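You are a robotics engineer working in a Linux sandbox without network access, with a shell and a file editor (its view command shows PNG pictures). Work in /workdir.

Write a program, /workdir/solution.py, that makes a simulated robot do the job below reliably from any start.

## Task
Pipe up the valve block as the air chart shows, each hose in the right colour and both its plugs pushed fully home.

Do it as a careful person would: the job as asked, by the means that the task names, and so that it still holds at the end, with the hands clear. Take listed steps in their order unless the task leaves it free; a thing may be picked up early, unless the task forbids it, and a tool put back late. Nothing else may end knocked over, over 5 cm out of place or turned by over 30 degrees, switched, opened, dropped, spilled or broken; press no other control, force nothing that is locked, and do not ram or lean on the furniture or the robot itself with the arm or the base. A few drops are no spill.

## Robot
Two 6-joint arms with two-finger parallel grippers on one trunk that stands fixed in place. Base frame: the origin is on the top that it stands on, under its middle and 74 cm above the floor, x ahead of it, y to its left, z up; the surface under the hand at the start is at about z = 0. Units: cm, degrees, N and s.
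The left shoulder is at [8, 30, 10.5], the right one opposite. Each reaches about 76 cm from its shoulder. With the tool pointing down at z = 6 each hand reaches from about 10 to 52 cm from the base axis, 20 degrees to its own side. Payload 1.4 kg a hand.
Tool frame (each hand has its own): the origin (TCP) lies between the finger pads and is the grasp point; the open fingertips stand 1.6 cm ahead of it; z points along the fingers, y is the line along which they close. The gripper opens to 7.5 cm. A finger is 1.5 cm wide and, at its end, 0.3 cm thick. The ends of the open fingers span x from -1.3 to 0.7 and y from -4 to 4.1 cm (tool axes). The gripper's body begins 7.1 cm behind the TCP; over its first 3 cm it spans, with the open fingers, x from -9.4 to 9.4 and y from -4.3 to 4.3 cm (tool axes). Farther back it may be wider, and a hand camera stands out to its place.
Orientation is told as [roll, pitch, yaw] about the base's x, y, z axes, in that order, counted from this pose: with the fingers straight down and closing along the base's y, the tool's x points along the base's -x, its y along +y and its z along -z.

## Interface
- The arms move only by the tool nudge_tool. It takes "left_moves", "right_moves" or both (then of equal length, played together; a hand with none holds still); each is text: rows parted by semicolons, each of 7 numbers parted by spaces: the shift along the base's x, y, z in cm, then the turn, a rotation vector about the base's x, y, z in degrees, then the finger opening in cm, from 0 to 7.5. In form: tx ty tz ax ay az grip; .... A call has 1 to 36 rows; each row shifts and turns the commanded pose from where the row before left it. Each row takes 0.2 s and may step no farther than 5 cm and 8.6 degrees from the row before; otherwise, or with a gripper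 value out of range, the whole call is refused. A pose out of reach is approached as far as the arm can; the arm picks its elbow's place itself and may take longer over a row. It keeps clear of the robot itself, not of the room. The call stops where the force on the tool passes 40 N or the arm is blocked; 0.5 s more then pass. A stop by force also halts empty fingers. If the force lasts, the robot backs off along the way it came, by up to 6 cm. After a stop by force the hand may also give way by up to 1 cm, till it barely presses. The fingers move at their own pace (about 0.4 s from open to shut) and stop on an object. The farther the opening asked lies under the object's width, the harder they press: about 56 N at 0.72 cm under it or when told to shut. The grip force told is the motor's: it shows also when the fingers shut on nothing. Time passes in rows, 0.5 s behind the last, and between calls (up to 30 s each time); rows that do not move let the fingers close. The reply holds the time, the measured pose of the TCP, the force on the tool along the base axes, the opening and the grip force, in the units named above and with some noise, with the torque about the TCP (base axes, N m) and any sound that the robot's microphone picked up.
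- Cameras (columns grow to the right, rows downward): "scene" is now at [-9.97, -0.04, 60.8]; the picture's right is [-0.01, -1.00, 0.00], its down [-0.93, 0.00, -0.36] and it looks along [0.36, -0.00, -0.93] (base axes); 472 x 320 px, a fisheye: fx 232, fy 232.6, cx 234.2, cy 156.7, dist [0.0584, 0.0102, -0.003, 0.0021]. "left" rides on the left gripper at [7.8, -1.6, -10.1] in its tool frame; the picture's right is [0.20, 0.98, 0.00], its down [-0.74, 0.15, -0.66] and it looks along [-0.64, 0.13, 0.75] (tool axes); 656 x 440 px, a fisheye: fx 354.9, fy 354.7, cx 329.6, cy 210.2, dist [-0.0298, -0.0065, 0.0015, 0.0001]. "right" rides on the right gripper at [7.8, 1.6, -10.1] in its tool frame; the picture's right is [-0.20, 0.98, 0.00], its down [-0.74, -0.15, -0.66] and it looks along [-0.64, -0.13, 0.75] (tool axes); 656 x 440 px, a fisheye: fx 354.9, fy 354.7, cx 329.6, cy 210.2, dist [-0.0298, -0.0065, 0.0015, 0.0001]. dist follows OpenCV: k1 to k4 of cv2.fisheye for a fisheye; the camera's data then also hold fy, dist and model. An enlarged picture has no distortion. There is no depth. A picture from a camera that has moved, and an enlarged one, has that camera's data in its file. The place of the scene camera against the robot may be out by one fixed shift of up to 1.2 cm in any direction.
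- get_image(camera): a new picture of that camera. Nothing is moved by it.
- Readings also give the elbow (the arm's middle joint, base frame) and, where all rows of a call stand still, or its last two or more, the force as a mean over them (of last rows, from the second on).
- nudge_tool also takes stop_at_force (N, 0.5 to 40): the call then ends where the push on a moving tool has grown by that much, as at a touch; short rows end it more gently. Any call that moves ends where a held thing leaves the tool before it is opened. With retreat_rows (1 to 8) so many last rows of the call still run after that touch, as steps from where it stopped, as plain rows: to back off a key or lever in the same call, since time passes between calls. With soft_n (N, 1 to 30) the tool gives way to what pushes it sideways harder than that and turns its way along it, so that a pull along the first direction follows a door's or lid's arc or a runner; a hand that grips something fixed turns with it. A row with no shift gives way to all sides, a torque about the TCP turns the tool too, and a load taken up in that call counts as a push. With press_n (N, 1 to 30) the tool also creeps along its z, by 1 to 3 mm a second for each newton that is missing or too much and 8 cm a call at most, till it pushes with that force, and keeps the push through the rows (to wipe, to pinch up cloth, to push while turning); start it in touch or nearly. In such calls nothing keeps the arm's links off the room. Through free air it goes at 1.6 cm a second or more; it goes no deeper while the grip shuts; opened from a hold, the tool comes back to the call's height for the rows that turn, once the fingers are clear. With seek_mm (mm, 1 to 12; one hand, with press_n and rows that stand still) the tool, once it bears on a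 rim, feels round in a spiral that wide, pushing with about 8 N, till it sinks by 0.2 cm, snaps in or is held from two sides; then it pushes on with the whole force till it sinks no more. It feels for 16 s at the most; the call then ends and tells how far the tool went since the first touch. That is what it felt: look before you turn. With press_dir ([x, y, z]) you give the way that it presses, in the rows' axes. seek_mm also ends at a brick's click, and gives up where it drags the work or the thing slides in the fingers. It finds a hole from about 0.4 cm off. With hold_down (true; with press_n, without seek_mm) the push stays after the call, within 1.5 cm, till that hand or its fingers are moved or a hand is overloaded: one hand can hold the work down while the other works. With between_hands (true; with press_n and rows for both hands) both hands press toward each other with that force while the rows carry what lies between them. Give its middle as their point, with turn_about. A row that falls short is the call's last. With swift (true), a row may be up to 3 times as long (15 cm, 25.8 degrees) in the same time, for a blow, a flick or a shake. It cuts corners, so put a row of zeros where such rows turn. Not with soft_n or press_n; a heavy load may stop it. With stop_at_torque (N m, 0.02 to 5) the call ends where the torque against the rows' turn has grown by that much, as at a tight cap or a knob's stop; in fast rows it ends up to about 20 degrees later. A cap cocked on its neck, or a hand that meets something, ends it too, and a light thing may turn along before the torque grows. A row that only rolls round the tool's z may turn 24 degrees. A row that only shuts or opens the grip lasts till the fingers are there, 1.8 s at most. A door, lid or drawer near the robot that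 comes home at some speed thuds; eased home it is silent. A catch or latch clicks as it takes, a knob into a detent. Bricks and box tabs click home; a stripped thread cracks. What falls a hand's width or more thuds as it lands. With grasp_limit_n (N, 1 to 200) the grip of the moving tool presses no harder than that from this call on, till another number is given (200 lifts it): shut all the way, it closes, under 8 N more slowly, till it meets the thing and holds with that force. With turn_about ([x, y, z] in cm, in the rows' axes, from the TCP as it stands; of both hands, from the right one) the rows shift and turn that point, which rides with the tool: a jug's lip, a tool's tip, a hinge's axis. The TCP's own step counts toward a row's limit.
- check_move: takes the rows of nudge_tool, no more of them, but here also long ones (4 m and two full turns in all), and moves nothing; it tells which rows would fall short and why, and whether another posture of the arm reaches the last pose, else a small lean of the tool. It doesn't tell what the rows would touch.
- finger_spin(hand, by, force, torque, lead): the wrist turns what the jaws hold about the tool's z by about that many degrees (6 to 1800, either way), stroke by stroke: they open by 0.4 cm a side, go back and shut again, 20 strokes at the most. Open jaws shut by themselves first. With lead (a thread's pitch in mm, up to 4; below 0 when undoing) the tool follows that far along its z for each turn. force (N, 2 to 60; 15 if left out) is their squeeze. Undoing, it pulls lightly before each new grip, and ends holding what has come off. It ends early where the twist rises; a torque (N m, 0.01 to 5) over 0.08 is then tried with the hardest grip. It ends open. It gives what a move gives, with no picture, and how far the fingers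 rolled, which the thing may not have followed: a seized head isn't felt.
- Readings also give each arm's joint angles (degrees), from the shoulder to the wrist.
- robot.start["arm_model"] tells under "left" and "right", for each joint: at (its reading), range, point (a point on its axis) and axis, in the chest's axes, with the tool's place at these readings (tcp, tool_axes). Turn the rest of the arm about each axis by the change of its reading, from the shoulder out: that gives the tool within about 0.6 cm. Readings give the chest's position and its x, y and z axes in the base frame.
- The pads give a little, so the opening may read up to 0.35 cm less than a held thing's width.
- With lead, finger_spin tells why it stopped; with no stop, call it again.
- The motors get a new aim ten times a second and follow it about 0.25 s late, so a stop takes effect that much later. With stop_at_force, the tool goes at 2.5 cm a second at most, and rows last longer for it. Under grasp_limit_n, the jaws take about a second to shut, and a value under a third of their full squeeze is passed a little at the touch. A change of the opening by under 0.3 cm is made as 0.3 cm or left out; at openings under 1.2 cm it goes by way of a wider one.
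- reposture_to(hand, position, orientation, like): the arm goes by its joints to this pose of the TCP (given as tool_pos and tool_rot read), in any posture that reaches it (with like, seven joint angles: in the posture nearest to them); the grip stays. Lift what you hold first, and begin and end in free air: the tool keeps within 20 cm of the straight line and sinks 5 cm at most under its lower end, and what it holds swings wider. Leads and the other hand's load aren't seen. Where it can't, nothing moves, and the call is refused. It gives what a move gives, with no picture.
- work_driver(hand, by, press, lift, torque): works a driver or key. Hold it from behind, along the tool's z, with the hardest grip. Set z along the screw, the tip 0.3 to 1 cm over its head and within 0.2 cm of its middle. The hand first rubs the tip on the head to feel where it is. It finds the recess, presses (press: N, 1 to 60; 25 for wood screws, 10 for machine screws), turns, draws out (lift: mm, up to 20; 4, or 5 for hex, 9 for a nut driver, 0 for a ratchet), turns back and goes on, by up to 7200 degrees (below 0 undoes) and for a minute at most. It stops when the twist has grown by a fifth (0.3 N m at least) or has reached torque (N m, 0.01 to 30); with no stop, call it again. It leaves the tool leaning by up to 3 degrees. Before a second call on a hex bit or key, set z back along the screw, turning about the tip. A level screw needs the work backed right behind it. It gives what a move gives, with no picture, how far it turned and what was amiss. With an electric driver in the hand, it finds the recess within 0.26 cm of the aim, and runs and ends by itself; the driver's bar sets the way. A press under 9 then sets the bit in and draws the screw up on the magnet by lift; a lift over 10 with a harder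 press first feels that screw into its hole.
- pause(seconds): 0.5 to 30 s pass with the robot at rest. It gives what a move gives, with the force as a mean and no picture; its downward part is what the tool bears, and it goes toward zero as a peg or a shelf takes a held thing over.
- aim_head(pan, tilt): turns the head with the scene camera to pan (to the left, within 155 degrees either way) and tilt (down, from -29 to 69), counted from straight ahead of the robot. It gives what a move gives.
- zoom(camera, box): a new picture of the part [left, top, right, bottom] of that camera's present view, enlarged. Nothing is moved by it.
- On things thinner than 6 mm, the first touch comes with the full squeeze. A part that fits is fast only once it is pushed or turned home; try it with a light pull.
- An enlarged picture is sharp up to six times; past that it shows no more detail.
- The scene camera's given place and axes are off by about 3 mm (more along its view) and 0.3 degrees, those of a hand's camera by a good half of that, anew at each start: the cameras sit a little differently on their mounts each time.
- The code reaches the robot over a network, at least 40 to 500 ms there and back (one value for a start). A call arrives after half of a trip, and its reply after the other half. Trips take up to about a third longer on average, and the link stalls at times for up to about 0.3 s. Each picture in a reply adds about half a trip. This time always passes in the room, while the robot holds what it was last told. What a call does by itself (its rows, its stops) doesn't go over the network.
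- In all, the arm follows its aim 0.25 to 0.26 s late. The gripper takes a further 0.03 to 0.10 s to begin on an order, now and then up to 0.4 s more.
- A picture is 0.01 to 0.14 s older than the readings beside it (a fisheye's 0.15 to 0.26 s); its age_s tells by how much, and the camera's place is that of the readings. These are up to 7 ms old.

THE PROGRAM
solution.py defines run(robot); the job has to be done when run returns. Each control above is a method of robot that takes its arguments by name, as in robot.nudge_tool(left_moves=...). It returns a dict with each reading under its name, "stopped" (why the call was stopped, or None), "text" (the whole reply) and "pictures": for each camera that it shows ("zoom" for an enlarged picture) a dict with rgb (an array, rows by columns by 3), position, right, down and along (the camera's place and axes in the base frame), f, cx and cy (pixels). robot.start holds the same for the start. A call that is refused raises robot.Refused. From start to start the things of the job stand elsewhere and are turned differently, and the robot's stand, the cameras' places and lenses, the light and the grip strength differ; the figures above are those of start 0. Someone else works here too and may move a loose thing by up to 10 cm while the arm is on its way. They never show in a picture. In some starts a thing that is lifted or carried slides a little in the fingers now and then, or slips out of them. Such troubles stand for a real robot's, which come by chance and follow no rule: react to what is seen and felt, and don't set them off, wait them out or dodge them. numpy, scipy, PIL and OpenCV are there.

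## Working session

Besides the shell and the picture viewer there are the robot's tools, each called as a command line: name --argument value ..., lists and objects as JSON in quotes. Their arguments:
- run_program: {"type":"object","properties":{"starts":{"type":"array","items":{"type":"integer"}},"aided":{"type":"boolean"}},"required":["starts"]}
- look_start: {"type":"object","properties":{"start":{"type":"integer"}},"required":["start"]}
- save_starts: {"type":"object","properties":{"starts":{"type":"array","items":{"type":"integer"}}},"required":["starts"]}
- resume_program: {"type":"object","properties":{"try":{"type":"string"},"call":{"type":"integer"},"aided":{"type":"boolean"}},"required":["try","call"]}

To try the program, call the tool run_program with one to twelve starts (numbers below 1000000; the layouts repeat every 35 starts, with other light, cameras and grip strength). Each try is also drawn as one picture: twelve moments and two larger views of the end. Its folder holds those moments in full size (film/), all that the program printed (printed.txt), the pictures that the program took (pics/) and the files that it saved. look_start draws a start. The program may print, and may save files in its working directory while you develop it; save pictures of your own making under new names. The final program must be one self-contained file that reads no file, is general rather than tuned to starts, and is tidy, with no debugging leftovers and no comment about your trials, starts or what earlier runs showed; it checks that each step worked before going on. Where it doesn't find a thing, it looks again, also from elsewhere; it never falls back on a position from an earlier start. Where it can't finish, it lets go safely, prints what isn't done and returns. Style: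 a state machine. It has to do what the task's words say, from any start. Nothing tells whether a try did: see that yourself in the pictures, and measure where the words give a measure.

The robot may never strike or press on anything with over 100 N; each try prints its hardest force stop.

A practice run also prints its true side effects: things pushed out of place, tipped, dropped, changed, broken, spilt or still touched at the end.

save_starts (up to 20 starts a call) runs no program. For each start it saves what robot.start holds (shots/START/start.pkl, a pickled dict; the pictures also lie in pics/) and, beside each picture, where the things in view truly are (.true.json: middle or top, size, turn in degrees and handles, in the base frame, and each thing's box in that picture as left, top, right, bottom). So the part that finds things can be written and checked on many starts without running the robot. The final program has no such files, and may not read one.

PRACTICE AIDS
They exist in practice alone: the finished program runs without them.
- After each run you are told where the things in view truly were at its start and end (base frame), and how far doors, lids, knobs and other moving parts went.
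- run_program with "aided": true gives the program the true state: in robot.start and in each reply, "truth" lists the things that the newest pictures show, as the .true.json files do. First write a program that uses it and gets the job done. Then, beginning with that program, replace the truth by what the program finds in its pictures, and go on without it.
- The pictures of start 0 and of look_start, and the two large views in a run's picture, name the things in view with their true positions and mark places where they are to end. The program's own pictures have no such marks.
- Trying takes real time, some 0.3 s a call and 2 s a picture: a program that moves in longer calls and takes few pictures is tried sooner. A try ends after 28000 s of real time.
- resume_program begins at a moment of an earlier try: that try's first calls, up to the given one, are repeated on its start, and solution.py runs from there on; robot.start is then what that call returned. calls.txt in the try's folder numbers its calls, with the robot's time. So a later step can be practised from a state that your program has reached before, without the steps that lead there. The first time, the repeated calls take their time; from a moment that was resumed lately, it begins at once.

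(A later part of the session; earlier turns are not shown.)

View /workdir/pics/m.png

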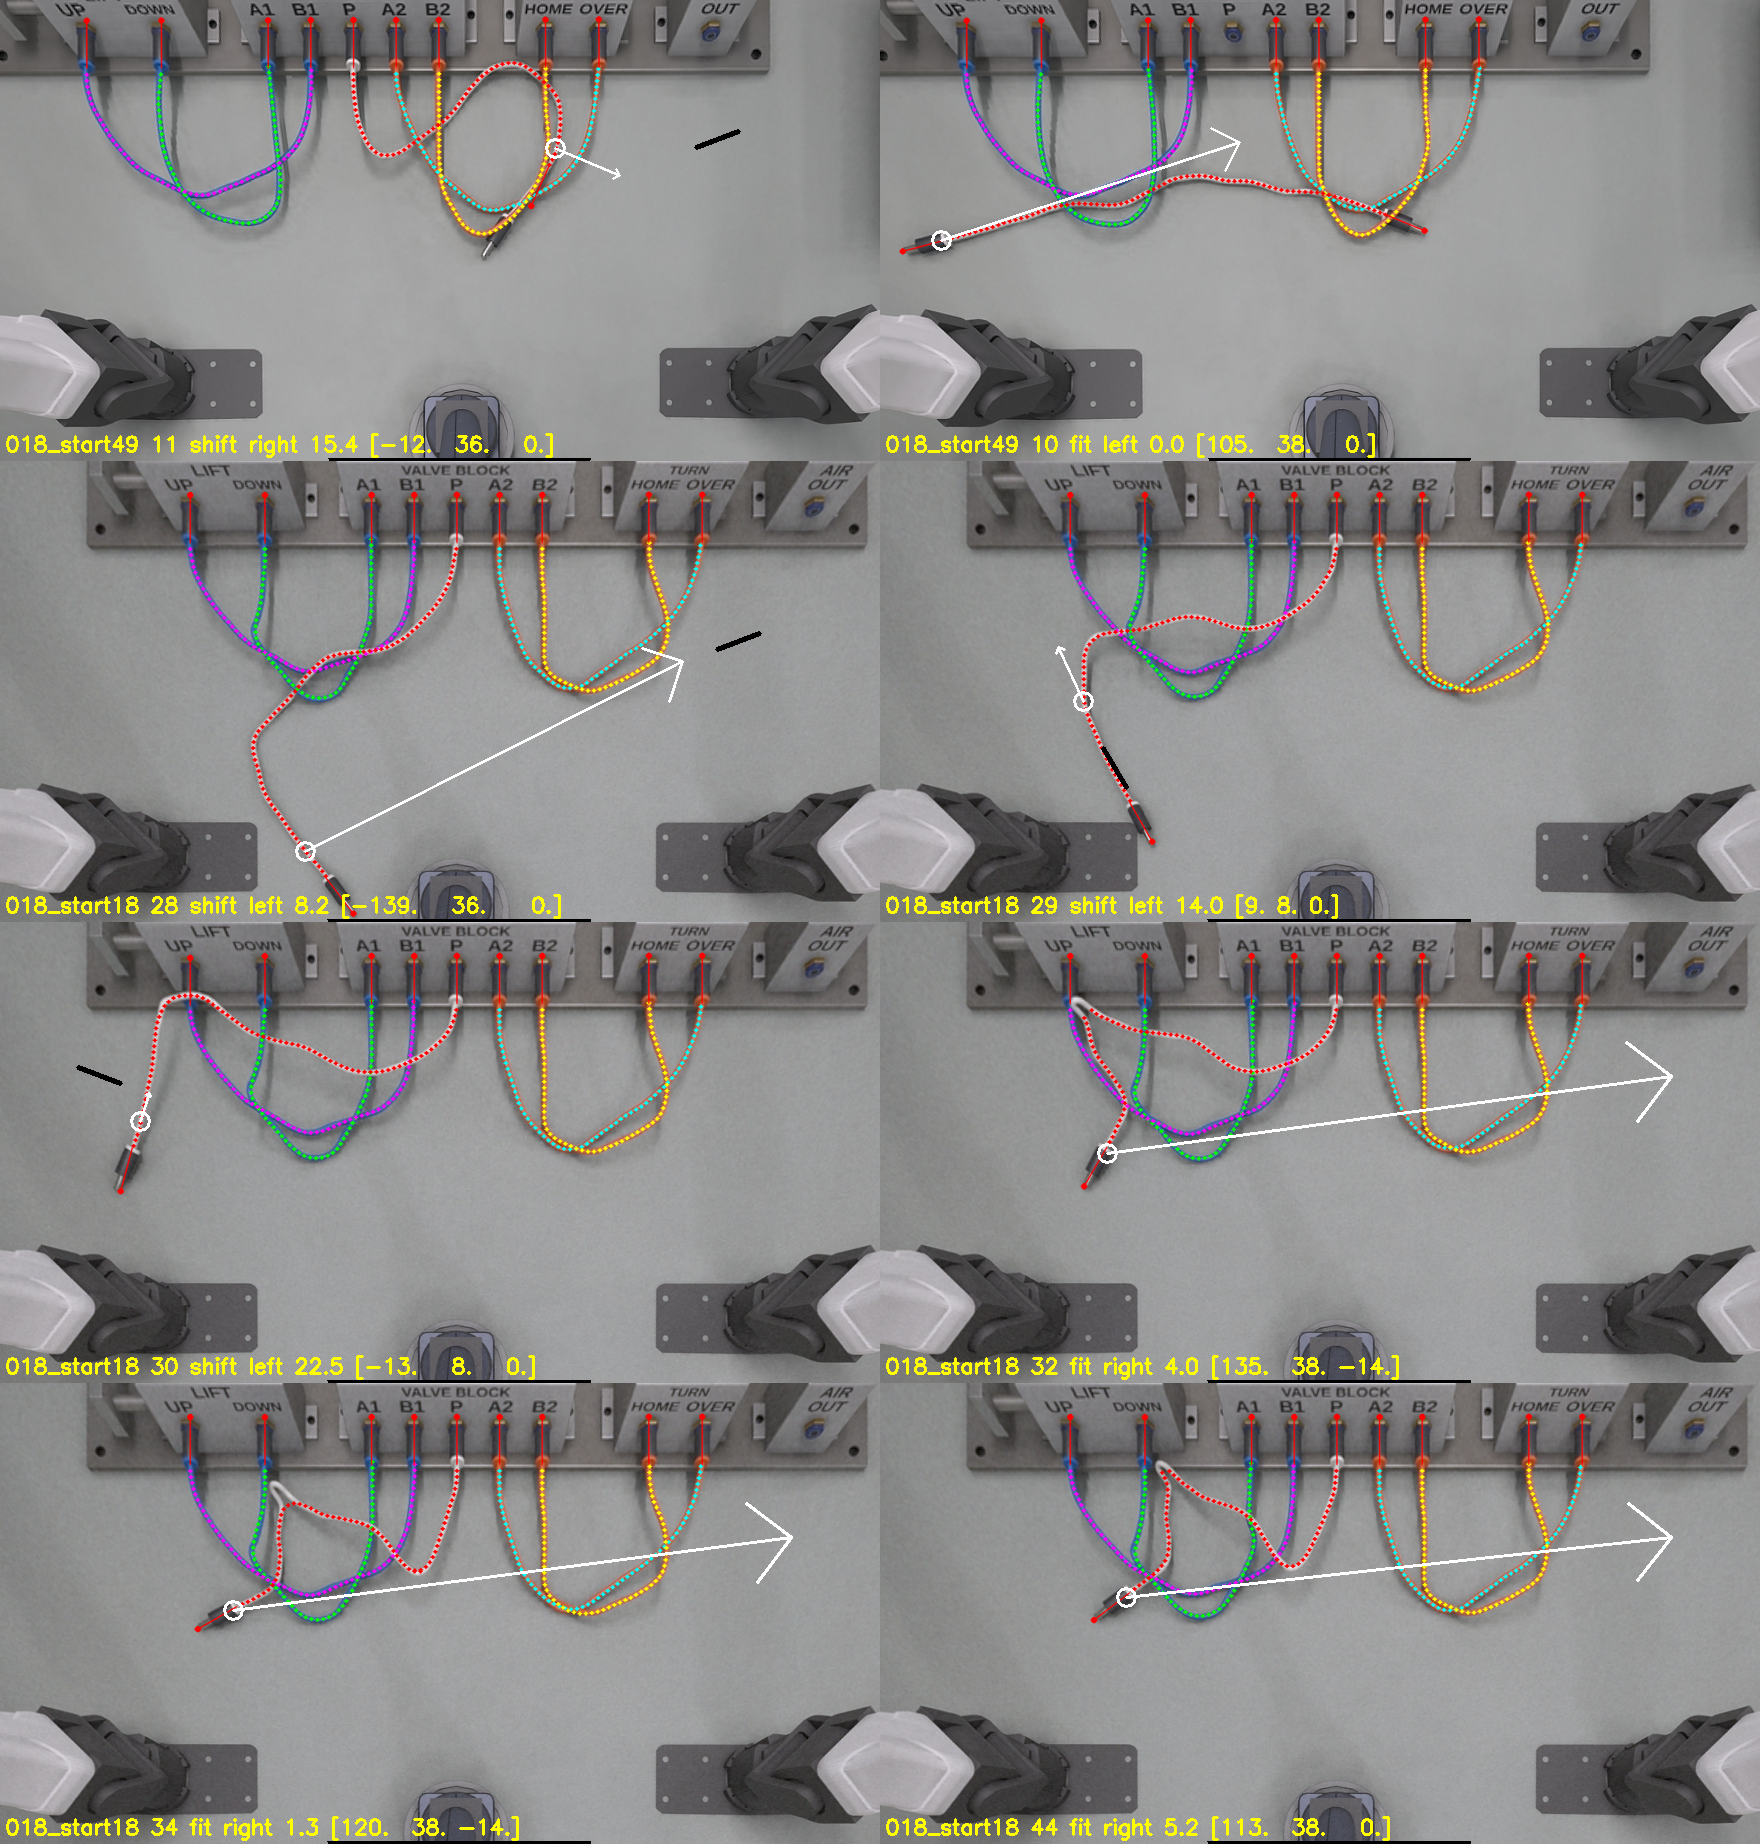

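```bash
cd /workdir/dev; ls; wc -l src/*; cat build.sh; cat replay.py
```

```text
a1.py
a2.py
a3.py
a4.py
base.py
build.sh
cam.py
depths.py
drift.py
e1.py
e2.py
e3.py
e4.py
e5.py
e6.py
e7.py
e8.py
e9.py
grips.py
h1.py
h2.py
held.pkl
heldrows.pkl
heldrows2.pkl
heldset.py
heldtest.py
lib.py
m1.py
m2.py
m3.py
mont.py
o1.py
o2.py
o3.py
o4.py
o5.py
o6.pkl
o6.py
offrows.pkl
offs.py
probe15.py
rec.py
replay.py
s1.py
s10.py
s11.py
s12.py
s13.py
s14.py
s2.py
s3.py
s4.py
s5.py
s6.py
s7.py
s8.py
s9.py
seq.sh
shiftrows.npy
src
src_014
src_016
src_018
sumlog.py
t1.py
t10.py
t11.py
t12.py
t13.py
t14.py
t15.py
t16.py
t17.py
t18.py
t19.py
t2.py
t20.py
t21.py
t22.py
t23.py
t24.py
t25.py
t26.py
t27.py
t28.py
t29.py
t3.py
t4.py
t5.py
t6.py
t7.py
t8.py
t9.py
t_ik.py
tidy.py
tied.pkl
v.py
   50 src/p0_head.py
  257 src/p1_geom.py
  234 src/p2_jig.py
  177 src/p3_plug.py
  258 src/p4_table.py
  355 src/p5_plan.py
  144 src/p6_rig.py
  436 src/p7_job.py
 1911 total
#!/bin/bash
# build.sh dev | clean
cd /workdir
if [ "$1" = clean ]; then cat dev/src/p*.py | grep -v '# DEV$' | cat -s > /tmp/s.py; python dev/tidy.py /tmp/s.py > solution.py
else cat dev/src/p*.py dev/rec.py "${@:2}" > solution.py; fi
python -m py_compile solution.py && wc -l solution.py
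"""replays the surveys of runs through the present map_hoses and planner"""
from lib import *
import re
LINES=[Line('white',(4,9)),Line('blue',(1,2)),Line('blue',(0,3)),Line('orange',(5,8)),Line('orange',(6,7))]
class FakeRig:
    outline=Rig.outline
def survey(r,k,earlier):
    v=r.surveys[k]; P=[r.pic(i) for i in range(v['pic']-2,v['pic']+1)]; t=TableMap(P,np.array([22,2,0]),23,64); jig=Pose(*v['jig'])
    f=FakeRig(); f.reading=r.pics[v['pic']]['read']; t.blank(f.outline())
    seated=[Plug(*p) for h in v['hoses'] for p in h['plugs'] if p[4] is not None]
    return t,P,jig,seated,map_hoses(t,jig,LINES,seated,earlier)
def truth(r,k):
    v=r.surveys[k]; T={}
    for p in r.pics[v['pic']-2:v['pic']+1]:
        for t in p['truth'] or []:
            if 'plug' in t['name']: T[tuple(t['centre'])]=t['name'].split()[0]
    return T
def one(name,plan=True):
    r=Run(name); earlier={c:[] for c in COLOURS}; out=[]
    for k in range(min(len(r.surveys),28)):
        t,P,jig,seated,H=survey(r,k,earlier); T=truth(r,k); msg=[]
        for h in H:
            if h.verdict<1 and h.loose(): msg.append('unsure-'+h.colour[0])
            for p in h.loose():
                d=min([np.linalg.norm(np.array(c)[:2]-p.middle[:2]) for c,n in T.items() if n==p.colour and c[2]<4]+[99])
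                if T and (d>2 or not p.score): msg.append('%s(%.0f,%.0f) s%.2f d%.1f'%(p.colour[0],*p.middle[:2],p.score,d))
        if len(H)<5: msg.append('only %d'%len(H))
        m=None
        if plan:
            t0=time.time(); m=Planner(Room(jig,t,[p.port for p in seated]),LINES,H,History()).next_move()
            m=('%s %.1f %s %s (%.0f,%.0f) %s %s %.1fs'%(m.kind,m.cost,m.side,m.plug.colour,*m.plug.middle[:2],m.port,m.style if m.kind=='fit' else '%s>%s %s'%(m.grip.pos[:2],m.goal.pos[:2],tool_angles(m.grip.rot).round()),time.time()-t0)) if m else 'NONE'
        out.append('%s %2d n%d %s   %s'%(name[4:],k,len(seated),m,' ; '.join(msg)))
    return out
if __name__=='__main__':
    import multiprocessing as mp
    names=sorted(d[14:] for d in glob.glob('/workdir/runs/'+sys.argv[1]))
    with mp.Pool(2) as pool:
        for o in pool.imap(one,names): print('\n'.join(o))
```

```bash
cd /workdir/dev; cat src/p0_head* src/p1*
```

```text
"""Pipe up the valve block as the air chart shows.

The head camera finds the fittings, reads the chart and maps the hoses. Each plug is then
taken by its body, lined up with its fitting in the hand camera and pushed until it snaps home.
Lengths are in cm, angles in degrees, forces in N.
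"""
import collections
import heapq
import itertools
from dataclasses import dataclass
from operator import itemgetter

import cv2
import numpy as np
from scipy import ndimage
from scipy.optimize import least_squares, linear_sum_assignment
from scipy.spatial.transform import Rotation

AHEAD, LEFT, UP = np.eye(3)

# The robot.
SIDES = {"left": 1, "right": -1}
ARM_BASE = {"left": np.array([6.0, 30.0, 0.0]), "right": np.array([6.0, -30.0, 0.0])}
TOOL_DOWN = np.diag([-1.0, 1.0, -1.0])
JOINT_LIMITS = np.array([[-148, 173], [-88, 118], [2, 175], [-88, 88], [2, 178], [-118, 118]])
LEAST_ELBOW = 49.0
SHOULDER, UPPER_ARM, FOREARM, ELBOW_CRANK, WRIST_LINK = (2.0, 10.5), 26.4, 25.2, 13.75, 7.36
WRIST = np.array([-4.4, 0.0, -16.63])
JOINT_STIFFNESS = np.array([400.0, 400.0, 400.0, 13.0, 13.0, 13.0])
LEAN = 38.0
TRAVEL_Z = 19.0

# The jig, in its own frame: origin in the mouth of the middle fitting, x into the block.
PORT_Y = np.array([25.0, 18.0, 8.0, 4.0, 0.0, -4.0, -8.0, -18.0, -23.0, -33.5])
VALVE_PORTS = [2, 3, 4, 5, 6]
OTHER_PORTS = [0, 1, 7, 8, 9]
PORT_Z = 4.5
FACE_X = 0.835
BORE_R = 0.41
CHART_FOOT = np.array([19.75, 0.0, 7.0])
CHART_TILT = 17.9
CHART_ROWS = (20.95, 16.5, 12.0, 7.5, 3.05)

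# The plug, measured back from its tip.
PLUG_LENGTH, BODY_FRONT, COLLAR_FRONT = 4.5, 1.6, 4.2
STEM_R, BODY_R, COLLAR_R = 0.3, 0.7, 0.63
COLOURS = ("blue", "orange", "white")
HOSE_LENGTH = {"blue": 34.2, "orange": 34.2, "white": 45.5}
HOME_DEPTH = 1.58


# ---------------------------------------------------------------- geometry

def unit(v):
    v = np.asarray(v, float)
    return v / np.maximum(np.linalg.norm(v, axis=-1, keepdims=True), 1e-12)


def heading(angle):
    a = np.radians(angle)
    return np.stack([np.cos(a), np.sin(a), np.zeros_like(a)], axis=-1)


def bearing(v):
    return np.degrees(np.arctan2(v[..., 1], v[..., 0]))


def wrap(angle):
    return (angle + 180.0) % 360.0 - 180.0


def spin(vector):
    return Rotation.from_rotvec(vector, degrees=True).as_matrix()


def spin_of(matrix):
    return Rotation.from_matrix(matrix).as_rotvec(degrees=True)


def turn_onto(a, b):
    """The smallest rotation vector that turns direction a onto direction b."""
    axis = np.cross(a, b)
    return unit(axis) * np.degrees(np.arctan2(np.linalg.norm(axis), a @ b))


@dataclass
class Pose:
    pos: np.ndarray
    rot: np.ndarray

    def __matmul__(self, other):
        return Pose(self.place(other.pos), self.rot @ other.rot)

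    def inverse(self):
        return Pose(-self.rot.T @ self.pos, self.rot.T)

    def place(self, points):
        return np.asarray(points) @ self.rot.T + self.pos

    def local(self, points):
        return (np.asarray(points) - self.pos) @ self.rot

    def shifted(self, shift):
        return Pose(self.pos + shift, self.rot)

    def turned(self, vector, about):
        turn = spin(vector)
        return Pose(about + turn @ (self.pos - about), turn @ self.rot)

    def toward(self, other, share):
        turn = spin(share * spin_of(other.rot @ self.rot.T))
        return Pose(self.pos + share * (other.pos - self.pos), turn @ self.rot)


ORIGIN = Pose(np.zeros(3), np.eye(3))


def tool_axes(yaw, lean=LEAN, roll=0.0):
    """Fingers down and leaning toward `yaw`, then rolled about that heading."""
    return spin(UP * yaw) @ spin(AHEAD * roll) @ spin(-LEFT * lean) @ TOOL_DOWN


def tool_angles(rot):
    """The yaw, lean and roll that tool_axes takes."""
    yaw, roll, pitch = Rotation.from_matrix(rot @ TOOL_DOWN).as_euler("ZXY", degrees=True)
    return np.array([yaw, -pitch, roll])


def arm_joints(side, pose):
    """The joint angles that give a tool pose, or come nearest to it."""
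    wrist = pose.place(WRIST)
    azimuth = bearing(wrist - ARM_BASE[side])
    out, across = heading(azimuth), heading(azimuth + 90.0)
    fingers = pose.rot[:, 2]
    last = unit(fingers - (fingers @ across) * across)
    knuckle = wrist - WRIST_LINK * last - ARM_BASE[side]
    reach, height = knuckle @ out - SHOULDER[0], knuckle[2] - SHOULDER[1]
    span = np.clip(np.hypot(reach, height), 5.0, UPPER_ARM + FOREARM - 0.3)
    shoulder = np.degrees(np.arctan2(reach, height)
                          - np.arccos((UPPER_ARM**2 + span**2 - FOREARM**2) / (2 * UPPER_ARM * span)))
    elbow = ELBOW_CRANK + np.degrees(np.arccos((span**2 - UPPER_ARM**2 - FOREARM**2) / (2 * UPPER_ARM * FOREARM)))
    pitch = wrap(np.degrees(np.arctan2(last @ out, last[2])) - shoulder - elbow)
    swing = 90.0 + SIDES[side] * np.degrees(np.arcsin(fingers @ across))
    roll = SIDES[side] * turn_onto(np.cross(across, last), pose.rot[:, 0]) @ -fingers
    return np.array([-SIDES[side] * azimuth, shoulder, elbow, pitch, swing, roll])


def arm_pose(side, joints):
    """The tool pose that joint angles give."""
    turn, shoulder, elbow, pitch, swing, roll = joints
    out, across = heading(-SIDES[side] * turn), heading(90.0 - SIDES[side] * turn)

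    def link(angle):
        return np.sin(np.radians(angle)) * out + np.cos(np.radians(angle)) * UP

    last = link(shoulder + elbow + pitch)
    wrist = (ARM_BASE[side] + SHOULDER[0] * out + SHOULDER[1] * UP + UPPER_ARM * link(shoulder)
             + FOREARM * link(shoulder + elbow - ELBOW_CRANK) + WRIST_LINK * last)
    fingers = np.sin(np.radians(swing)) * last - SIDES[side] * np.cos(np.radians(swing)) * across
    back = spin(-SIDES[side] * roll * fingers) @ np.cross(across, last)
    rot = np.column_stack([back, np.cross(fingers, back), fingers])
    return Pose(wrist - rot @ WRIST, rot)


def joint_margin(side, pose):
    """How far the joints are from their ends, and the arm from being stretched."""
    joints = arm_joints(side, pose)
    return min((joints - JOINT_LIMITS[:, 0]).min(), (JOINT_LIMITS[:, 1] - joints).min(), joints[2] - LEAST_ELBOW)


def strained(side, pose, point, force):
    """The pose to ask for so that the soft joints hold `pose` while `point` pushes with `force`."""
    joints, carried = arm_joints(side, pose), pose.local(point)
    levers = np.array([arm_pose(side, joints + step).place(carried) - point for step in np.eye(6) * 0.01])
    torques = levers @ force / 100.0 / np.radians(0.01)
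    return arm_pose(side, joints + np.degrees(torques / JOINT_STIFFNESS))


def straight(start, goal):
    """Poses along a straight line, without the start."""
    turn = np.linalg.norm(spin_of(goal.rot @ start.rot.T))
    count = int(max(np.linalg.norm(goal.pos - start.pos) / 2.5, turn / 7.0)) + 1
    return [start.toward(goal, share) for share in np.linspace(0, 1, count + 1)[1:]]


def swung(side, start, goal):
    """Poses that the hand passes when all joints turn evenly, without the start."""
    first, last = (np.clip(arm_joints(side, pose), *JOINT_LIMITS.T) for pose in (start, goal))
    count = int(np.abs(last - first).max() / 5.0) + 1
    return [arm_pose(side, joints) for joints in np.linspace(first, last, count + 1)[1:]]


# ---------------------------------------------------------------- pictures

class Picture:
    """A white-balanced picture with its lens and the pose of its camera."""

    def __init__(self, data, gains=None):
        rgb = np.asarray(data["rgb"], np.float32)
        self.gains = self.grey_gains(rgb) if gains is None else gains
        self.rgb = rgb * self.gains
        u, _, v = np.linalg.svd(np.array([data["right"], data["down"], data["along"]]).T)
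        self.pose = Pose(np.array(data["position"], float), u @ v)
        self.focal = np.array([data["f"], data.get("fy", data["f"])], float)
        self.centre = np.array([data["cx"], data["cy"]], float)
        self.dist = data["dist"] if data.get("model") == "fisheye" else None
        self.size = np.array(rgb.shape[1::-1])

    @staticmethod
    def grey_gains(rgb):
        pixels = cv2.blur(rgb, (5, 5))[::4, ::4].reshape(-1, 3) + 1.0
        level = pixels.mean(axis=1)
        pixels = pixels[(level > np.percentile(level, 45)) & (level < 245)]
        tint = np.median(pixels / pixels.mean(axis=1, keepdims=True), axis=0)
        return (1.0 / tint).astype(np.float32)

    def bent(self, angle):
        square = angle * angle
        k = self.dist
        return 1 + square * (k[0] + square * (k[1] + square * (k[2] + square * k[3])))

    def pixels(self, points, pose=None):
        q = (pose or self.pose).local(points)
        if self.dist is None:
            scale = 1.0 / np.maximum(q[..., 2], 1e-3)
        else:
            radius = np.maximum(np.hypot(q[..., 0], q[..., 1]), 1e-9)
            angle = np.arctan2(radius, q[..., 2])
            scale = angle * self.bent(angle) / radius
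        return q[..., :2] * scale[..., None] * self.focal + self.centre

    def inside(self, pixels, border=0.0):
        return ((pixels >= border) & (pixels <= self.size - 1 - border)).all(axis=-1)

    def colours(self, points, pose=None):
        return lookup(self.rgb, self.pixels(points, pose))


def best_view(pictures, point):
    return min(pictures, key=lambda picture: np.abs(picture.pixels(point) - picture.size / 2).max())


def lookup(image, pixels):
    """Bilinear samples of an image at an array of (column, row) places."""
    flat = np.clip(pixels.reshape(-1, 2), -1e4, 1e4).astype(np.float32)
    padded = np.resize(flat, (len(flat) // 1024 + 1, 1024, 2))
    values = cv2.remap(image, padded, None, cv2.INTER_LINEAR, borderMode=cv2.BORDER_REPLICATE)
    channels = image.shape[2:]
    return values.reshape((-1,) + channels)[:len(flat)].reshape(pixels.shape[:-1] + channels)


def sheet(centre, right, down, half_width, half_height, step):
    """A grid of points on a plane, laid out like a picture."""
    columns = np.arange(-round(half_width / step), round(half_width / step) + 1) * step
    rows = np.arange(-round(half_height / step), round(half_height / step) + 1) * step
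    return centre + columns[None, :, None] * right + rows[:, None, None] * down


def ramp(values, low, high):
    return np.clip((values - low) / (high - low), 0.0, 1.0)


def blur(image, sigma):
    return cv2.GaussianBlur(image, (0, 0), sigma)


def brightness(rgb):
    return rgb.mean(axis=-1)


def ring_blue(rgb):
    red, green, blue = np.moveaxis(rgb, -1, 0)
    return ramp((blue - np.maximum(red, green)) / (blue + 12), 0.1, 0.35)


def brass(rgb):
    red, green, blue = np.moveaxis(rgb, -1, 0)
    return (ramp((np.minimum(red, green) - blue) / (red + 12), 0.1, 0.3)
            * ramp((red - green) / (red + 12), 0.5, 0.35))


def hose_blue(rgb):
    red, green, blue = np.moveaxis(rgb, -1, 0)
    return ramp((blue - red) / (blue + 12), 0.25, 0.55) * ramp((green - red) / (blue + 12), 0.1, 0.22)


def hose_orange(rgb):
    red, green, _ = np.moveaxis(rgb, -1, 0)
    return ramp((red - green) / (red + 12), 0.25, 0.45)


def hose_colour(rgb):
    return COLOURS[np.argmax([hose_blue(rgb).mean(), hose_orange(rgb).mean(), 0.4])]


def peak_offset(before, peak, after):
    bend = np.minimum(before - 2 * peak + after, -1e-9)
    return np.clip(0.5 * (before - after) / bend, -0.5, 0.5)


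def best_match(scores):
    """The top of a score map as (column, row), finer than a pixel, and its height."""
    inner = scores[1:-1, 1:-1]
    row, column = np.add(np.unravel_index(inner.argmax(), inner.shape), 1)
    return np.array([column + peak_offset(*scores[row, column - 1:column + 2]),
                     row + peak_offset(*scores[row - 1:row + 2, column])]), scores[row, column]
```

```bash
cd /workdir/dev; cat src/p2* src/p3*
```

```text
# ---------------------------------------------------------------- the jig

FACE_STEP = 0.04
SEARCH_REACH = 6.0
FACE_SPANS = [(15.0, 27.5), (-10.2, 10.2), (-25.5, -15.5), (-36.0, -31.0)]
CHART_DOWN = -np.array([np.sin(np.radians(CHART_TILT)), 0.0, np.cos(np.radians(CHART_TILT))])


def port_point(port):
    return LEFT * PORT_Y[port]


def mosaic(pictures, points):
    """Colours at points, each from the picture that has it farthest from its edge."""
    colours = np.zeros(points.shape, np.float32)
    best = np.zeros(points.shape[:-1])
    for picture in pictures:
        pixels = picture.pixels(points)
        depth = np.minimum(pixels, picture.size - 1 - pixels).min(axis=-1)
        better = depth > best
        colours[better], best[better] = lookup(picture.rgb, pixels[better]), depth[better]
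    return colours


def find_jig_roughly(pictures):
    """The jig's pose from its row of blue rings on brass nuts, or None."""
    step = 0.15
    points = sheet(np.array([39.0, 0.0, PORT_Z]), LEFT, AHEAD, 62.0, 12.0, step)
    rgb = blur(mosaic(pictures, points), 0.7)
    rings = blur(ring_blue(rgb) * (1 - hose_blue(rgb)), 2.5)
    nuts = np.roll(blur(brass(rgb), 2.5), -round(1.3 / step), axis=0)
    fittings = np.sqrt(np.minimum(rings, 0.4) * np.minimum(nuts, 0.3))
    best = (0.0, None)
    for yaw, scale in itertools.product(np.arange(-12, 12.1, 0.5), (0.98, 1.0, 1.02)):
        offsets = np.rint(PORT_Y[:, None] * heading(yaw + 90.0)[:2] * scale / step).astype(int)
        score = sum(np.roll(fittings, -offset, axis=(0, 1)) for offset in offsets) / len(PORT_Y)
        if score.max() > best[0]:
            best = (score.max(), Pose(points.reshape(-1, 3)[score.argmax()], spin(UP * yaw)))
    return best[1] if best[0] > 0.1 else None


def bore_scores(rgb, step):
    """How much each place of a square-on picture looks like the mouth of a free fitting."""
    radius = np.linalg.norm(sheet(np.zeros(3), AHEAD, LEFT, 0.64, 0.64, step), axis=-1)
    mask = (radius < 0.64).astype(np.float32)
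    ring = ramp(radius, BORE_R - 0.04, BORE_R + 0.04).astype(np.float32)
    blueness = blur(rgb[..., 2] - 0.5 * (rgb[..., 0] + rgb[..., 1]), 0.8)
    scores = cv2.matchTemplate(blueness, ring, cv2.TM_CCOEFF_NORMED, mask=mask)
    blue_share = cv2.matchTemplate(ring_blue(blur(rgb, 0.8)), ring * mask, cv2.TM_CCORR)
    return np.nan_to_num(scores, posinf=0, neginf=0) * ramp(blue_share / (ring * mask).sum(), 0.1, 0.4)


def find_bore(picture, camera, port, reach):
    """Where a fitting's mouth shows on its own plane for a camera pose in the jig's frame."""
    points = sheet(port_point(port), -LEFT, -UP, reach + 0.64, reach + 0.64, FACE_STEP)
    scores = bore_scores(picture.colours(points, camera), FACE_STEP)
    place, score = best_match(scores)
    shift = (place - (np.array(scores.shape[::-1]) - 1) / 2) * FACE_STEP
    return port_point(port) - shift[0] * LEFT - shift[1] * UP, score


def refine_jig(pictures, jig):
    """The jig's pose in the head camera's frame from the mouths of all fittings, or None."""
    for reach in (0.9, 0.3):
        seen = []
        for port in range(len(PORT_Y)):
            picture = best_view(pictures, jig.place(port_point(port)))
            point, score = find_bore(picture, jig.inverse() @ picture.pose, port, reach)
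            if score > 0.45:
                seen.append((port, picture, picture.pixels(jig.place(point))))
        if len(seen) < 7:
            return None

        def pose(v):
            return Pose(v[:3], spin(UP * v[3]))

        def misfit(v):
            return np.concatenate([picture.pixels(pose(v).place(port_point(port))) - pixel
                                   for port, picture, pixel in seen])

        fit = least_squares(misfit, np.append(jig.pos, bearing(jig.rot[:, 0])), loss="soft_l1")
        jig = pose(fit.x)
    return jig if np.median(np.abs(fit.fun)) < 1.0 else None


@dataclass
class Landmark:
    """A patch of lettering on an upright plane of the jig, as the head camera saw it."""
    centre: np.ndarray
    down: np.ndarray
    step: float
    patch: np.ndarray

    def scores(self, picture, camera, reach):
        cells = round(reach / self.step)
        if not picture.inside(picture.pixels(self.centre, camera), 8):
            return np.zeros((2 * cells + 1,) * 2, np.float32)
        half = (len(self.patch) // 2 + cells) * self.step
        view = picture.colours(sheet(self.centre, -LEFT, self.down, half, half, self.step), camera)
        return cv2.matchTemplate(blur(brightness(view), 1.0), self.patch, cv2.TM_CCOEFF_NORMED)

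    def find(self, picture, camera, reach):
        scores = self.scores(picture, camera, reach)
        place, score = best_match(scores)
        shift = (place - (np.array(scores.shape[::-1]) - 1) / 2) * self.step
        return self.centre - shift[0] * LEFT + shift[1] * self.down, score


def pick_landmarks(pictures, jig, points, down, step, half, spacing):
    """Patches of a plane whose pattern pins them down both ways."""
    grey = blur(brightness(mosaic(pictures, jig.place(points))), 0.6)
    contrast = np.sqrt(np.maximum(cv2.cornerMinEigenVal(np.log(grey + 10), 2 * half - 3), 0))
    free = np.zeros(grey.shape, np.uint8)
    free[half:-half, half:-half] = contrast[half:-half, half:-half] > 0.45 * contrast.max()
    marks = []
    while free.any():
        row, column = np.unravel_index((contrast * free).argmax(), grey.shape)
        patch = grey[row - half:row + half + 1, column - half:column + half + 1]
        marks.append(Landmark(points[row, column], down, step, patch))
        cv2.circle(free, (int(column), int(row)), round(spacing / step), 0, -1)
    return marks


def face_landmarks(pictures, jig):
    marks = []
    for low, high in FACE_SPANS:
        points = sheet(np.array([FACE_X, (low + high) / 2, 2.55]), -LEFT, -UP, (high - low) / 2, 1.45, FACE_STEP)
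        marks += pick_landmarks(pictures, jig, points, -UP, FACE_STEP, 17, 0.9)
    return marks


def chart_landmarks(picture, jig):
    points = sheet(CHART_FOOT - 7.5 * CHART_DOWN, -LEFT, CHART_DOWN, 20.5, 7.3, 0.1)
    return pick_landmarks([picture], jig, points, CHART_DOWN, 0.1, 17, 3.0)


def camera_guesses(picture, guess, face_marks):
    """Shifts of a guessed camera pose that bring much of the lettering into place, best first."""
    near = [mark for mark in face_marks if abs(mark.centre[1] - guess.pos[1]) < 14.0]
    scores = [ndimage.maximum_filter(mark.scores(picture, guess, SEARCH_REACH), 17) for mark in near]
    votes = blur(ramp(np.array(scores), 0.55, 0.9).sum(axis=0), 4.0)
    for _ in range(4):
        place, _ = best_match(votes)
        cv2.circle(votes, place.astype(int).tolist(), round(1.2 / FACE_STEP), 0.0, -1)
        shift = (place - (len(votes) - 1) / 2) * FACE_STEP
        yield guess.shifted(shift[0] * LEFT + shift[1] * UP)


def fit_camera(picture, guess, face_marks, chart_marks):
    """A hand camera's true pose in the jig's frame, and how many marks on the block bear it out."""
    near = [mark for mark in face_marks if abs(mark.centre[1] - guess.pos[1]) < 19.0]
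    ports = [port for port in range(len(PORT_Y)) if abs(PORT_Y[port] - guess.pos[1]) < 19.0]
    camera, pivot, values = guess, guess.place([0.0, 0.0, 14.0]), np.zeros(6)

    def pose(v):
        return guess.turned(v[3:], pivot).shifted(v[:3])

    for face_reach, chart_reach in ((0.9, None), (0.6, 2.5), (0.2, 0.6)):
        found = [(mark.centre, *mark.find(picture, camera, face_reach), 0.75) for mark in near]
        found += [(port_point(port), *find_bore(picture, camera, port, face_reach), 0.55) for port in ports]
        on_face = sum(score > needed for _, _, score, needed in found)
        if chart_reach:
            found += [(mark.centre, *mark.find(picture, camera, chart_reach), 0.75) for mark in chart_marks]
        if on_face < 3:
            return guess, 0
        matches = [(point, seen) for point, seen, score, needed in found if score > needed]
        points, seen = np.array(matches).swapaxes(0, 1)
        pixels = picture.pixels(seen, camera)

        def misfit(v):
            return np.concatenate([(picture.pixels(points, pose(v)) - pixels).ravel(), v[:3] / 4.0, v[3:] / 12.0])

        for scale in (3.0, 0.7):
            values = least_squares(misfit, values, loss="cauchy", f_scale=scale).x
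        camera = pose(values)
    good = points[:on_face][np.linalg.norm(picture.pixels(points, camera) - pixels, axis=1)[:on_face] < 1.2]
    return camera, len(good) if len(good) and np.ptp(good[:, 1]) > 3.5 else 0


# ---------------------------------------------------------------- the chart

@dataclass
class Line:
    """One line of the chart: a hose colour and the two fittings that it joins."""
    colour: str
    ports: tuple


def last_word(cell):
    """The last word in a cell of the chart, with a margin of a fifth of its height."""
    ink = cell < 0.5 * (np.median(cell) + cell.min())
    columns, rows = np.flatnonzero(ink.any(axis=0)), np.flatnonzero(ink.any(axis=1))
    if len(rows) < 10 or len(columns) < 10:
        return None
    first = columns[np.diff(columns).argmax() + 1]
    word = cell[rows[0]:rows[-1] + 1, first:columns[-1] + 1]
    return np.pad(word, len(word) // 5, constant_values=np.median(cell))


def label_likeness(word, label):
    """How well a word, at whatever size, matches the middle of a fitting's label."""
    best = 0.0
    for height in np.arange(1.2, 2.1, 0.05):
        scale = height / FACE_STEP / len(word)
        scaled = blur(cv2.resize(word, None, fx=scale, fy=scale, interpolation=cv2.INTER_AREA), 1.0)
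        top, left = (np.array(label.shape) - scaled.shape) // 2 - 6
        if min(top, left) > 0:
            best = max(best, cv2.matchTemplate(label[top:-top, left:-left], scaled, cv2.TM_CCOEFF_NORMED).max())
    return best


def read_chart(chart, faces, jig):
    """The chart's lines, by matching its words to the fittings' labels; None if unreadable."""
    labels = [blur(brightness(mosaic(faces, jig.place(
        sheet(np.array([FACE_X, y, 2.05]), -LEFT, -UP, 3.2, 1.4, FACE_STEP)))), 0.6) for y in PORT_Y]

    def cut(y, height, half_width, half_height):
        centre = CHART_FOOT + y * LEFT - height * CHART_DOWN
        return chart.colours(jig.place(sheet(centre, -LEFT, CHART_DOWN, half_width, half_height, 0.05)))

    ends = []
    for ports, y, half_width in ((VALVE_PORTS, 13.15, 6.1), (OTHER_PORTS, -12.8, 6.5)):
        words = [last_word(brightness(cut(y, height, half_width, 1.35))) for height in CHART_ROWS]
        if any(word is None for word in words):
            return None
        likeness = np.array([[label_likeness(word, labels[port]) for port in ports] for word in words])
        rows, picks = linear_sum_assignment(-likeness)
        read_chart.debug = getattr(read_chart, "debug", []) + [likeness]  # DEV
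        if likeness[rows, picks].min() < 0.55:
            return None
        ends.append([ports[pick] for pick in picks])
    colours = [hose_colour(cut(0.4, height - 0.45, 5.0, 0.25)) for height in CHART_ROWS]
    return [Line(colour, tuple(sorted(ports))) for colour, *ports in zip(colours, *ends)]


# ---------------------------------------------------------------- plugs, close up

@dataclass(eq=False)
class Plug:
    colour: str
    middle: np.ndarray
    axis: np.ndarray
    score: float = 0.0
    port: int = None

    def at(self, back):
        """The point of its axis that lies so far behind the tip."""
        return self.middle + (PLUG_LENGTH / 2 - back) * self.axis

    def moved(self, pose):
        return Plug(self.colour, pose.place(self.middle), pose.rot @ self.axis, self.score)

    def same_as(self, other):
        if self.port is not None or other.port is not None:
            return self.port == other.port
        both_seen = self.score > 0 and other.score > 0
        return both_seen and np.linalg.norm(self.middle - other.middle) < 1.5 and self.axis @ other.axis > 0.9


BODY_EDGE, COLLAR_EDGE, ANY_EDGE = range(3)


def rim(back, radius, angles, outward, kind):
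    return [(back, radius, angle, outward, kind) for angle in angles]


def flanks(backs, radius, kind):
    return [(back, radius, angle, 0, kind) for back in backs for angle in (-87, 87)]


COLLAR_OUTLINE = (rim(COLLAR_FRONT, COLLAR_R, range(-80, 81, 10), 1, COLLAR_EDGE)
                  + rim(PLUG_LENGTH, COLLAR_R, range(95, 266, 10), -1, COLLAR_EDGE))
LOOSE_OUTLINE = np.array(COLLAR_OUTLINE + flanks(np.linspace(1.8, 3.7, 10), BODY_R, BODY_EDGE)
                         + rim(BODY_FRONT, BODY_R, range(-80, 81, 10), 1, BODY_EDGE)
                         + rim(0.12, STEM_R, range(-75, 76, 30), 1, ANY_EDGE)
                         + flanks((0.3, 0.6), STEM_R, ANY_EDGE))
HELD_OUTLINE = np.array(COLLAR_OUTLINE + rim(PLUG_LENGTH, COLLAR_R, range(-55, 56, 10), 1, COLLAR_EDGE))


class PlugFinder:
    """Fits the outline of a plug, seen from behind and above, to the edges in a picture."""

    def __init__(self, picture, colour, outline):
        self.picture, self.colour, self.outline = picture, colour, outline
        faint = (colour == "white") & (np.abs(outline[:, 2] - 180) < 60)
        self.kinds = np.where(faint, ANY_EDGE, outline[:, 4]).astype(int)
        self.random = np.random.default_rng(0)

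    def layers(self, sigma):
        rgb = blur(self.picture.rgb, sigma)
        light = np.log(brightness(rgb) + 12)
        tint = (rgb[..., 2] - rgb[..., 0]) / (np.median(brightness(rgb)) * 0.4 + brightness(rgb) + 8)
        collar = {"blue": tint, "orange": -tint, "white": 0.7 * light}[self.colour]
        return np.dstack([-light, 0.7 * collar, light]).astype(np.float32)

    def edges(self, middles, axes):
        """Points of the outline for many poses, and the outward normals there."""
        back, radius, angle, outward, _ = self.outline.T[..., None]
        eye = self.picture.pose.pos
        middles, axes = middles[:, None], axes[:, None]
        side = unit(np.cross(axes, eye - middles))
        radial = np.cos(np.radians(angle)) * np.cross(side, axes) + np.sin(np.radians(angle)) * side
        points = middles + (PLUG_LENGTH / 2 - back) * axes + radius * radial
        tangent = np.where(outward == 0, axes, np.cross(axes, radial))
        normals = unit(np.cross(tangent, points - eye))
        return points, normals * np.sign((normals * radial).sum(axis=-1, keepdims=True))

    def contrasts(self, layers, inner, outer):
        step = (lookup(layers, inner) - lookup(layers, outer))[..., np.arange(len(self.kinds)), self.kinds]
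        step = np.where(self.kinds == ANY_EDGE, 0.7 * np.abs(step), step)
        return step / (np.abs(step) + 0.2)

    def straddle(self, middles, axes, gap):
        points, normals = self.edges(middles, axes)
        return self.picture.pixels(points - gap * normals), self.picture.pixels(points + gap * normals)

    def search(self, guess, reach, turns):
        """The best pose on a grid of shifts across the view and turns about the vertical."""
        eye, gap = self.picture.pose, 0.12
        depth = eye.local(guess.middle)[2]
        scale = self.picture.focal[0] / depth
        layers = self.layers(0.05 * scale)
        shifts = sheet(np.zeros(3), AHEAD, LEFT, reach, reach, 0.1).reshape(-1, 3)
        shifts = shifts[np.linalg.norm(shifts, axis=1) <= reach]
        offsets = shifts[:, None, :2] * scale
        best = Plug(self.colour, guess.middle, guess.axis, -1.0)
        for turn in turns:
            axis = spin(UP * turn) @ guess.axis
            inner, outer = self.straddle(guess.middle[None], axis[None], gap)
            scores = self.contrasts(layers, inner + offsets, outer + offsets).mean(axis=1)
            if scores.max() > best.score:
                best = Plug(self.colour, guess.middle + eye.rot @ shifts[scores.argmax()], axis, scores.max())
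        return best

    def refine(self, plug, depth_spread, turn_spread):
        """Climbs to the best fit in all five freedoms, with ever finer edges."""
        ray = unit(plug.middle - self.picture.pose.pos)
        side = unit(np.cross(plug.axis, ray))
        frame = np.array([side, np.cross(ray, side), ray])
        scale = self.picture.focal[0] / np.linalg.norm(plug.middle - self.picture.pose.pos)

        def poses(v):
            axes = unit(plug.axis + v[:, 3:4] * side + v[:, 4:5] * np.cross(side, plug.axis))
            return plug.at(3.5) + v[:, :3] @ frame + (3.5 - PLUG_LENGTH / 2) * axes, axes

        mean = np.zeros(5)
        spread = np.diag([0.1, 0.1, depth_spread, np.radians(turn_spread), np.radians(turn_spread)]) ** 2
        for gap in (0.1, 0.06, 0.035, 0.025):
            layers = self.layers(max(0.4 * gap * scale, 1.0))
            for _ in range(4):
                trials = self.random.multivariate_normal(mean, spread, 160)
                scores = self.contrasts(layers, *self.straddle(*poses(trials), gap)).mean(axis=1)
                elite = trials[np.argsort(-scores)[:20]]
                spread = 0.4 * spread + 0.6 * (elite - mean).T @ (elite - mean) / len(elite)
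                mean = elite.mean(axis=0)
        middles, axes = poses(mean[None])
        score = self.contrasts(self.layers(0.02 * scale), *self.straddle(middles, axes, 0.05)).mean()
        return Plug(self.colour, middles[0], axes[0], float(score))


def sight_loose_plug(picture, guess, reach):
    finder = PlugFinder(picture, guess.colour, LOOSE_OUTLINE)
    return finder.refine(finder.search(guess, reach, range(-18, 19, 6)), 0.7, 6.0)


def sight_held_plug(picture, guess, hinge, spread):
    """The jaws leave a plug free to slide and to pitch about `hinge`: its collar shows where it
    is, and the edges of its nose how it is pitched."""
    collar = PlugFinder(picture, guess.colour, HELD_OUTLINE)
    plug = collar.refine(collar.search(guess, 1.1, [0]), 0.5, 0.0)
    between_jaws = np.arange(2.0, 63.0, 2.0) * np.sign((picture.pose.pos - plug.middle) @ hinge)
    pitches = np.arange(-16.0, 12.01, 0.1)
    turns = spin(pitches[:, None] * hinge)
    level = unit(guess.axis - (guess.axis @ hinge) * hinge)
    pivot = plug.at((COLLAR_FRONT + PLUG_LENGTH) / 2)
    nose = np.array(rim(BODY_FRONT, BODY_R, between_jaws, 1, BODY_EDGE))
    points, _ = PlugFinder(picture, guess.colour, nose).edges((pivot + COLLAR_FRONT / 2 * level)[None], level[None])
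    points = pivot + (points - pivot) @ turns.swapaxes(1, 2)
    strip = lookup(blur(picture.rgb, 1.0), picture.pixels(points))
    slope = np.gradient(ndimage.gaussian_filter(np.log(strip + 15), (1.5, 0.8, 0)), axis=0)
    edge = np.linalg.norm(slope - ndimage.median_filter(slope, (25, 1, 1)), axis=-1)
    edge[ndimage.maximum_filter(ring_blue(strip) + brass(strip), (15, 5)) > 0.6] = 0.0
    evidence = (edge / (edge + 0.02)).mean(axis=1)
    best = np.argmax(evidence - 0.02 * (pitches / spread) ** 2)
    sight_held_plug.debug = (pitches, evidence, best, nose)  # DEV
    axis = turns[best] @ level
    plug = collar.refine(Plug(guess.colour, pivot + COLLAR_FRONT / 2 * axis, axis), 0.15, 0.0)
    return Plug(guess.colour, plug.middle, axis, plug.score)


def collar_colour(picture, plug):
    face = np.array(rim(PLUG_LENGTH, 0.42, range(0, 360, 10), 1, COLLAR_EDGE))
    points, _ = PlugFinder(picture, plug.colour, face).edges(plug.middle[None], plug.axis[None])
    return hose_colour(picture.colours(points))


def plug_in_port(jig, port, colour, depth):
    return Plug(colour, jig.place(port_point(port) + (depth - PLUG_LENGTH / 2) * AHEAD), jig.rot[:, 0], 1.0, port)


def seated_depth(picture, jig, port, colour):
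    """How deep a plug sits in a fitting, from where its collar shows; None if there is none."""
    home = plug_in_port(jig, port, colour, HOME_DEPTH)
    finder = PlugFinder(picture, colour, np.array(COLLAR_OUTLINE))
    shifts = sheet(-0.6 * AHEAD, LEFT, AHEAD, 0.3, 1.0, 0.02).reshape(-1, 3)
    middles = home.middle + shifts @ jig.rot.T
    edges = finder.straddle(middles, np.broadcast_to(home.axis, middles.shape), 0.12)
    scores = finder.contrasts(finder.layers(0.9), *edges).mean(axis=1)
    seated_depth.debug = scores.max()  # DEV
    return HOME_DEPTH + shifts[scores.argmax(), 0] if scores.max() > 0.41 else None
```

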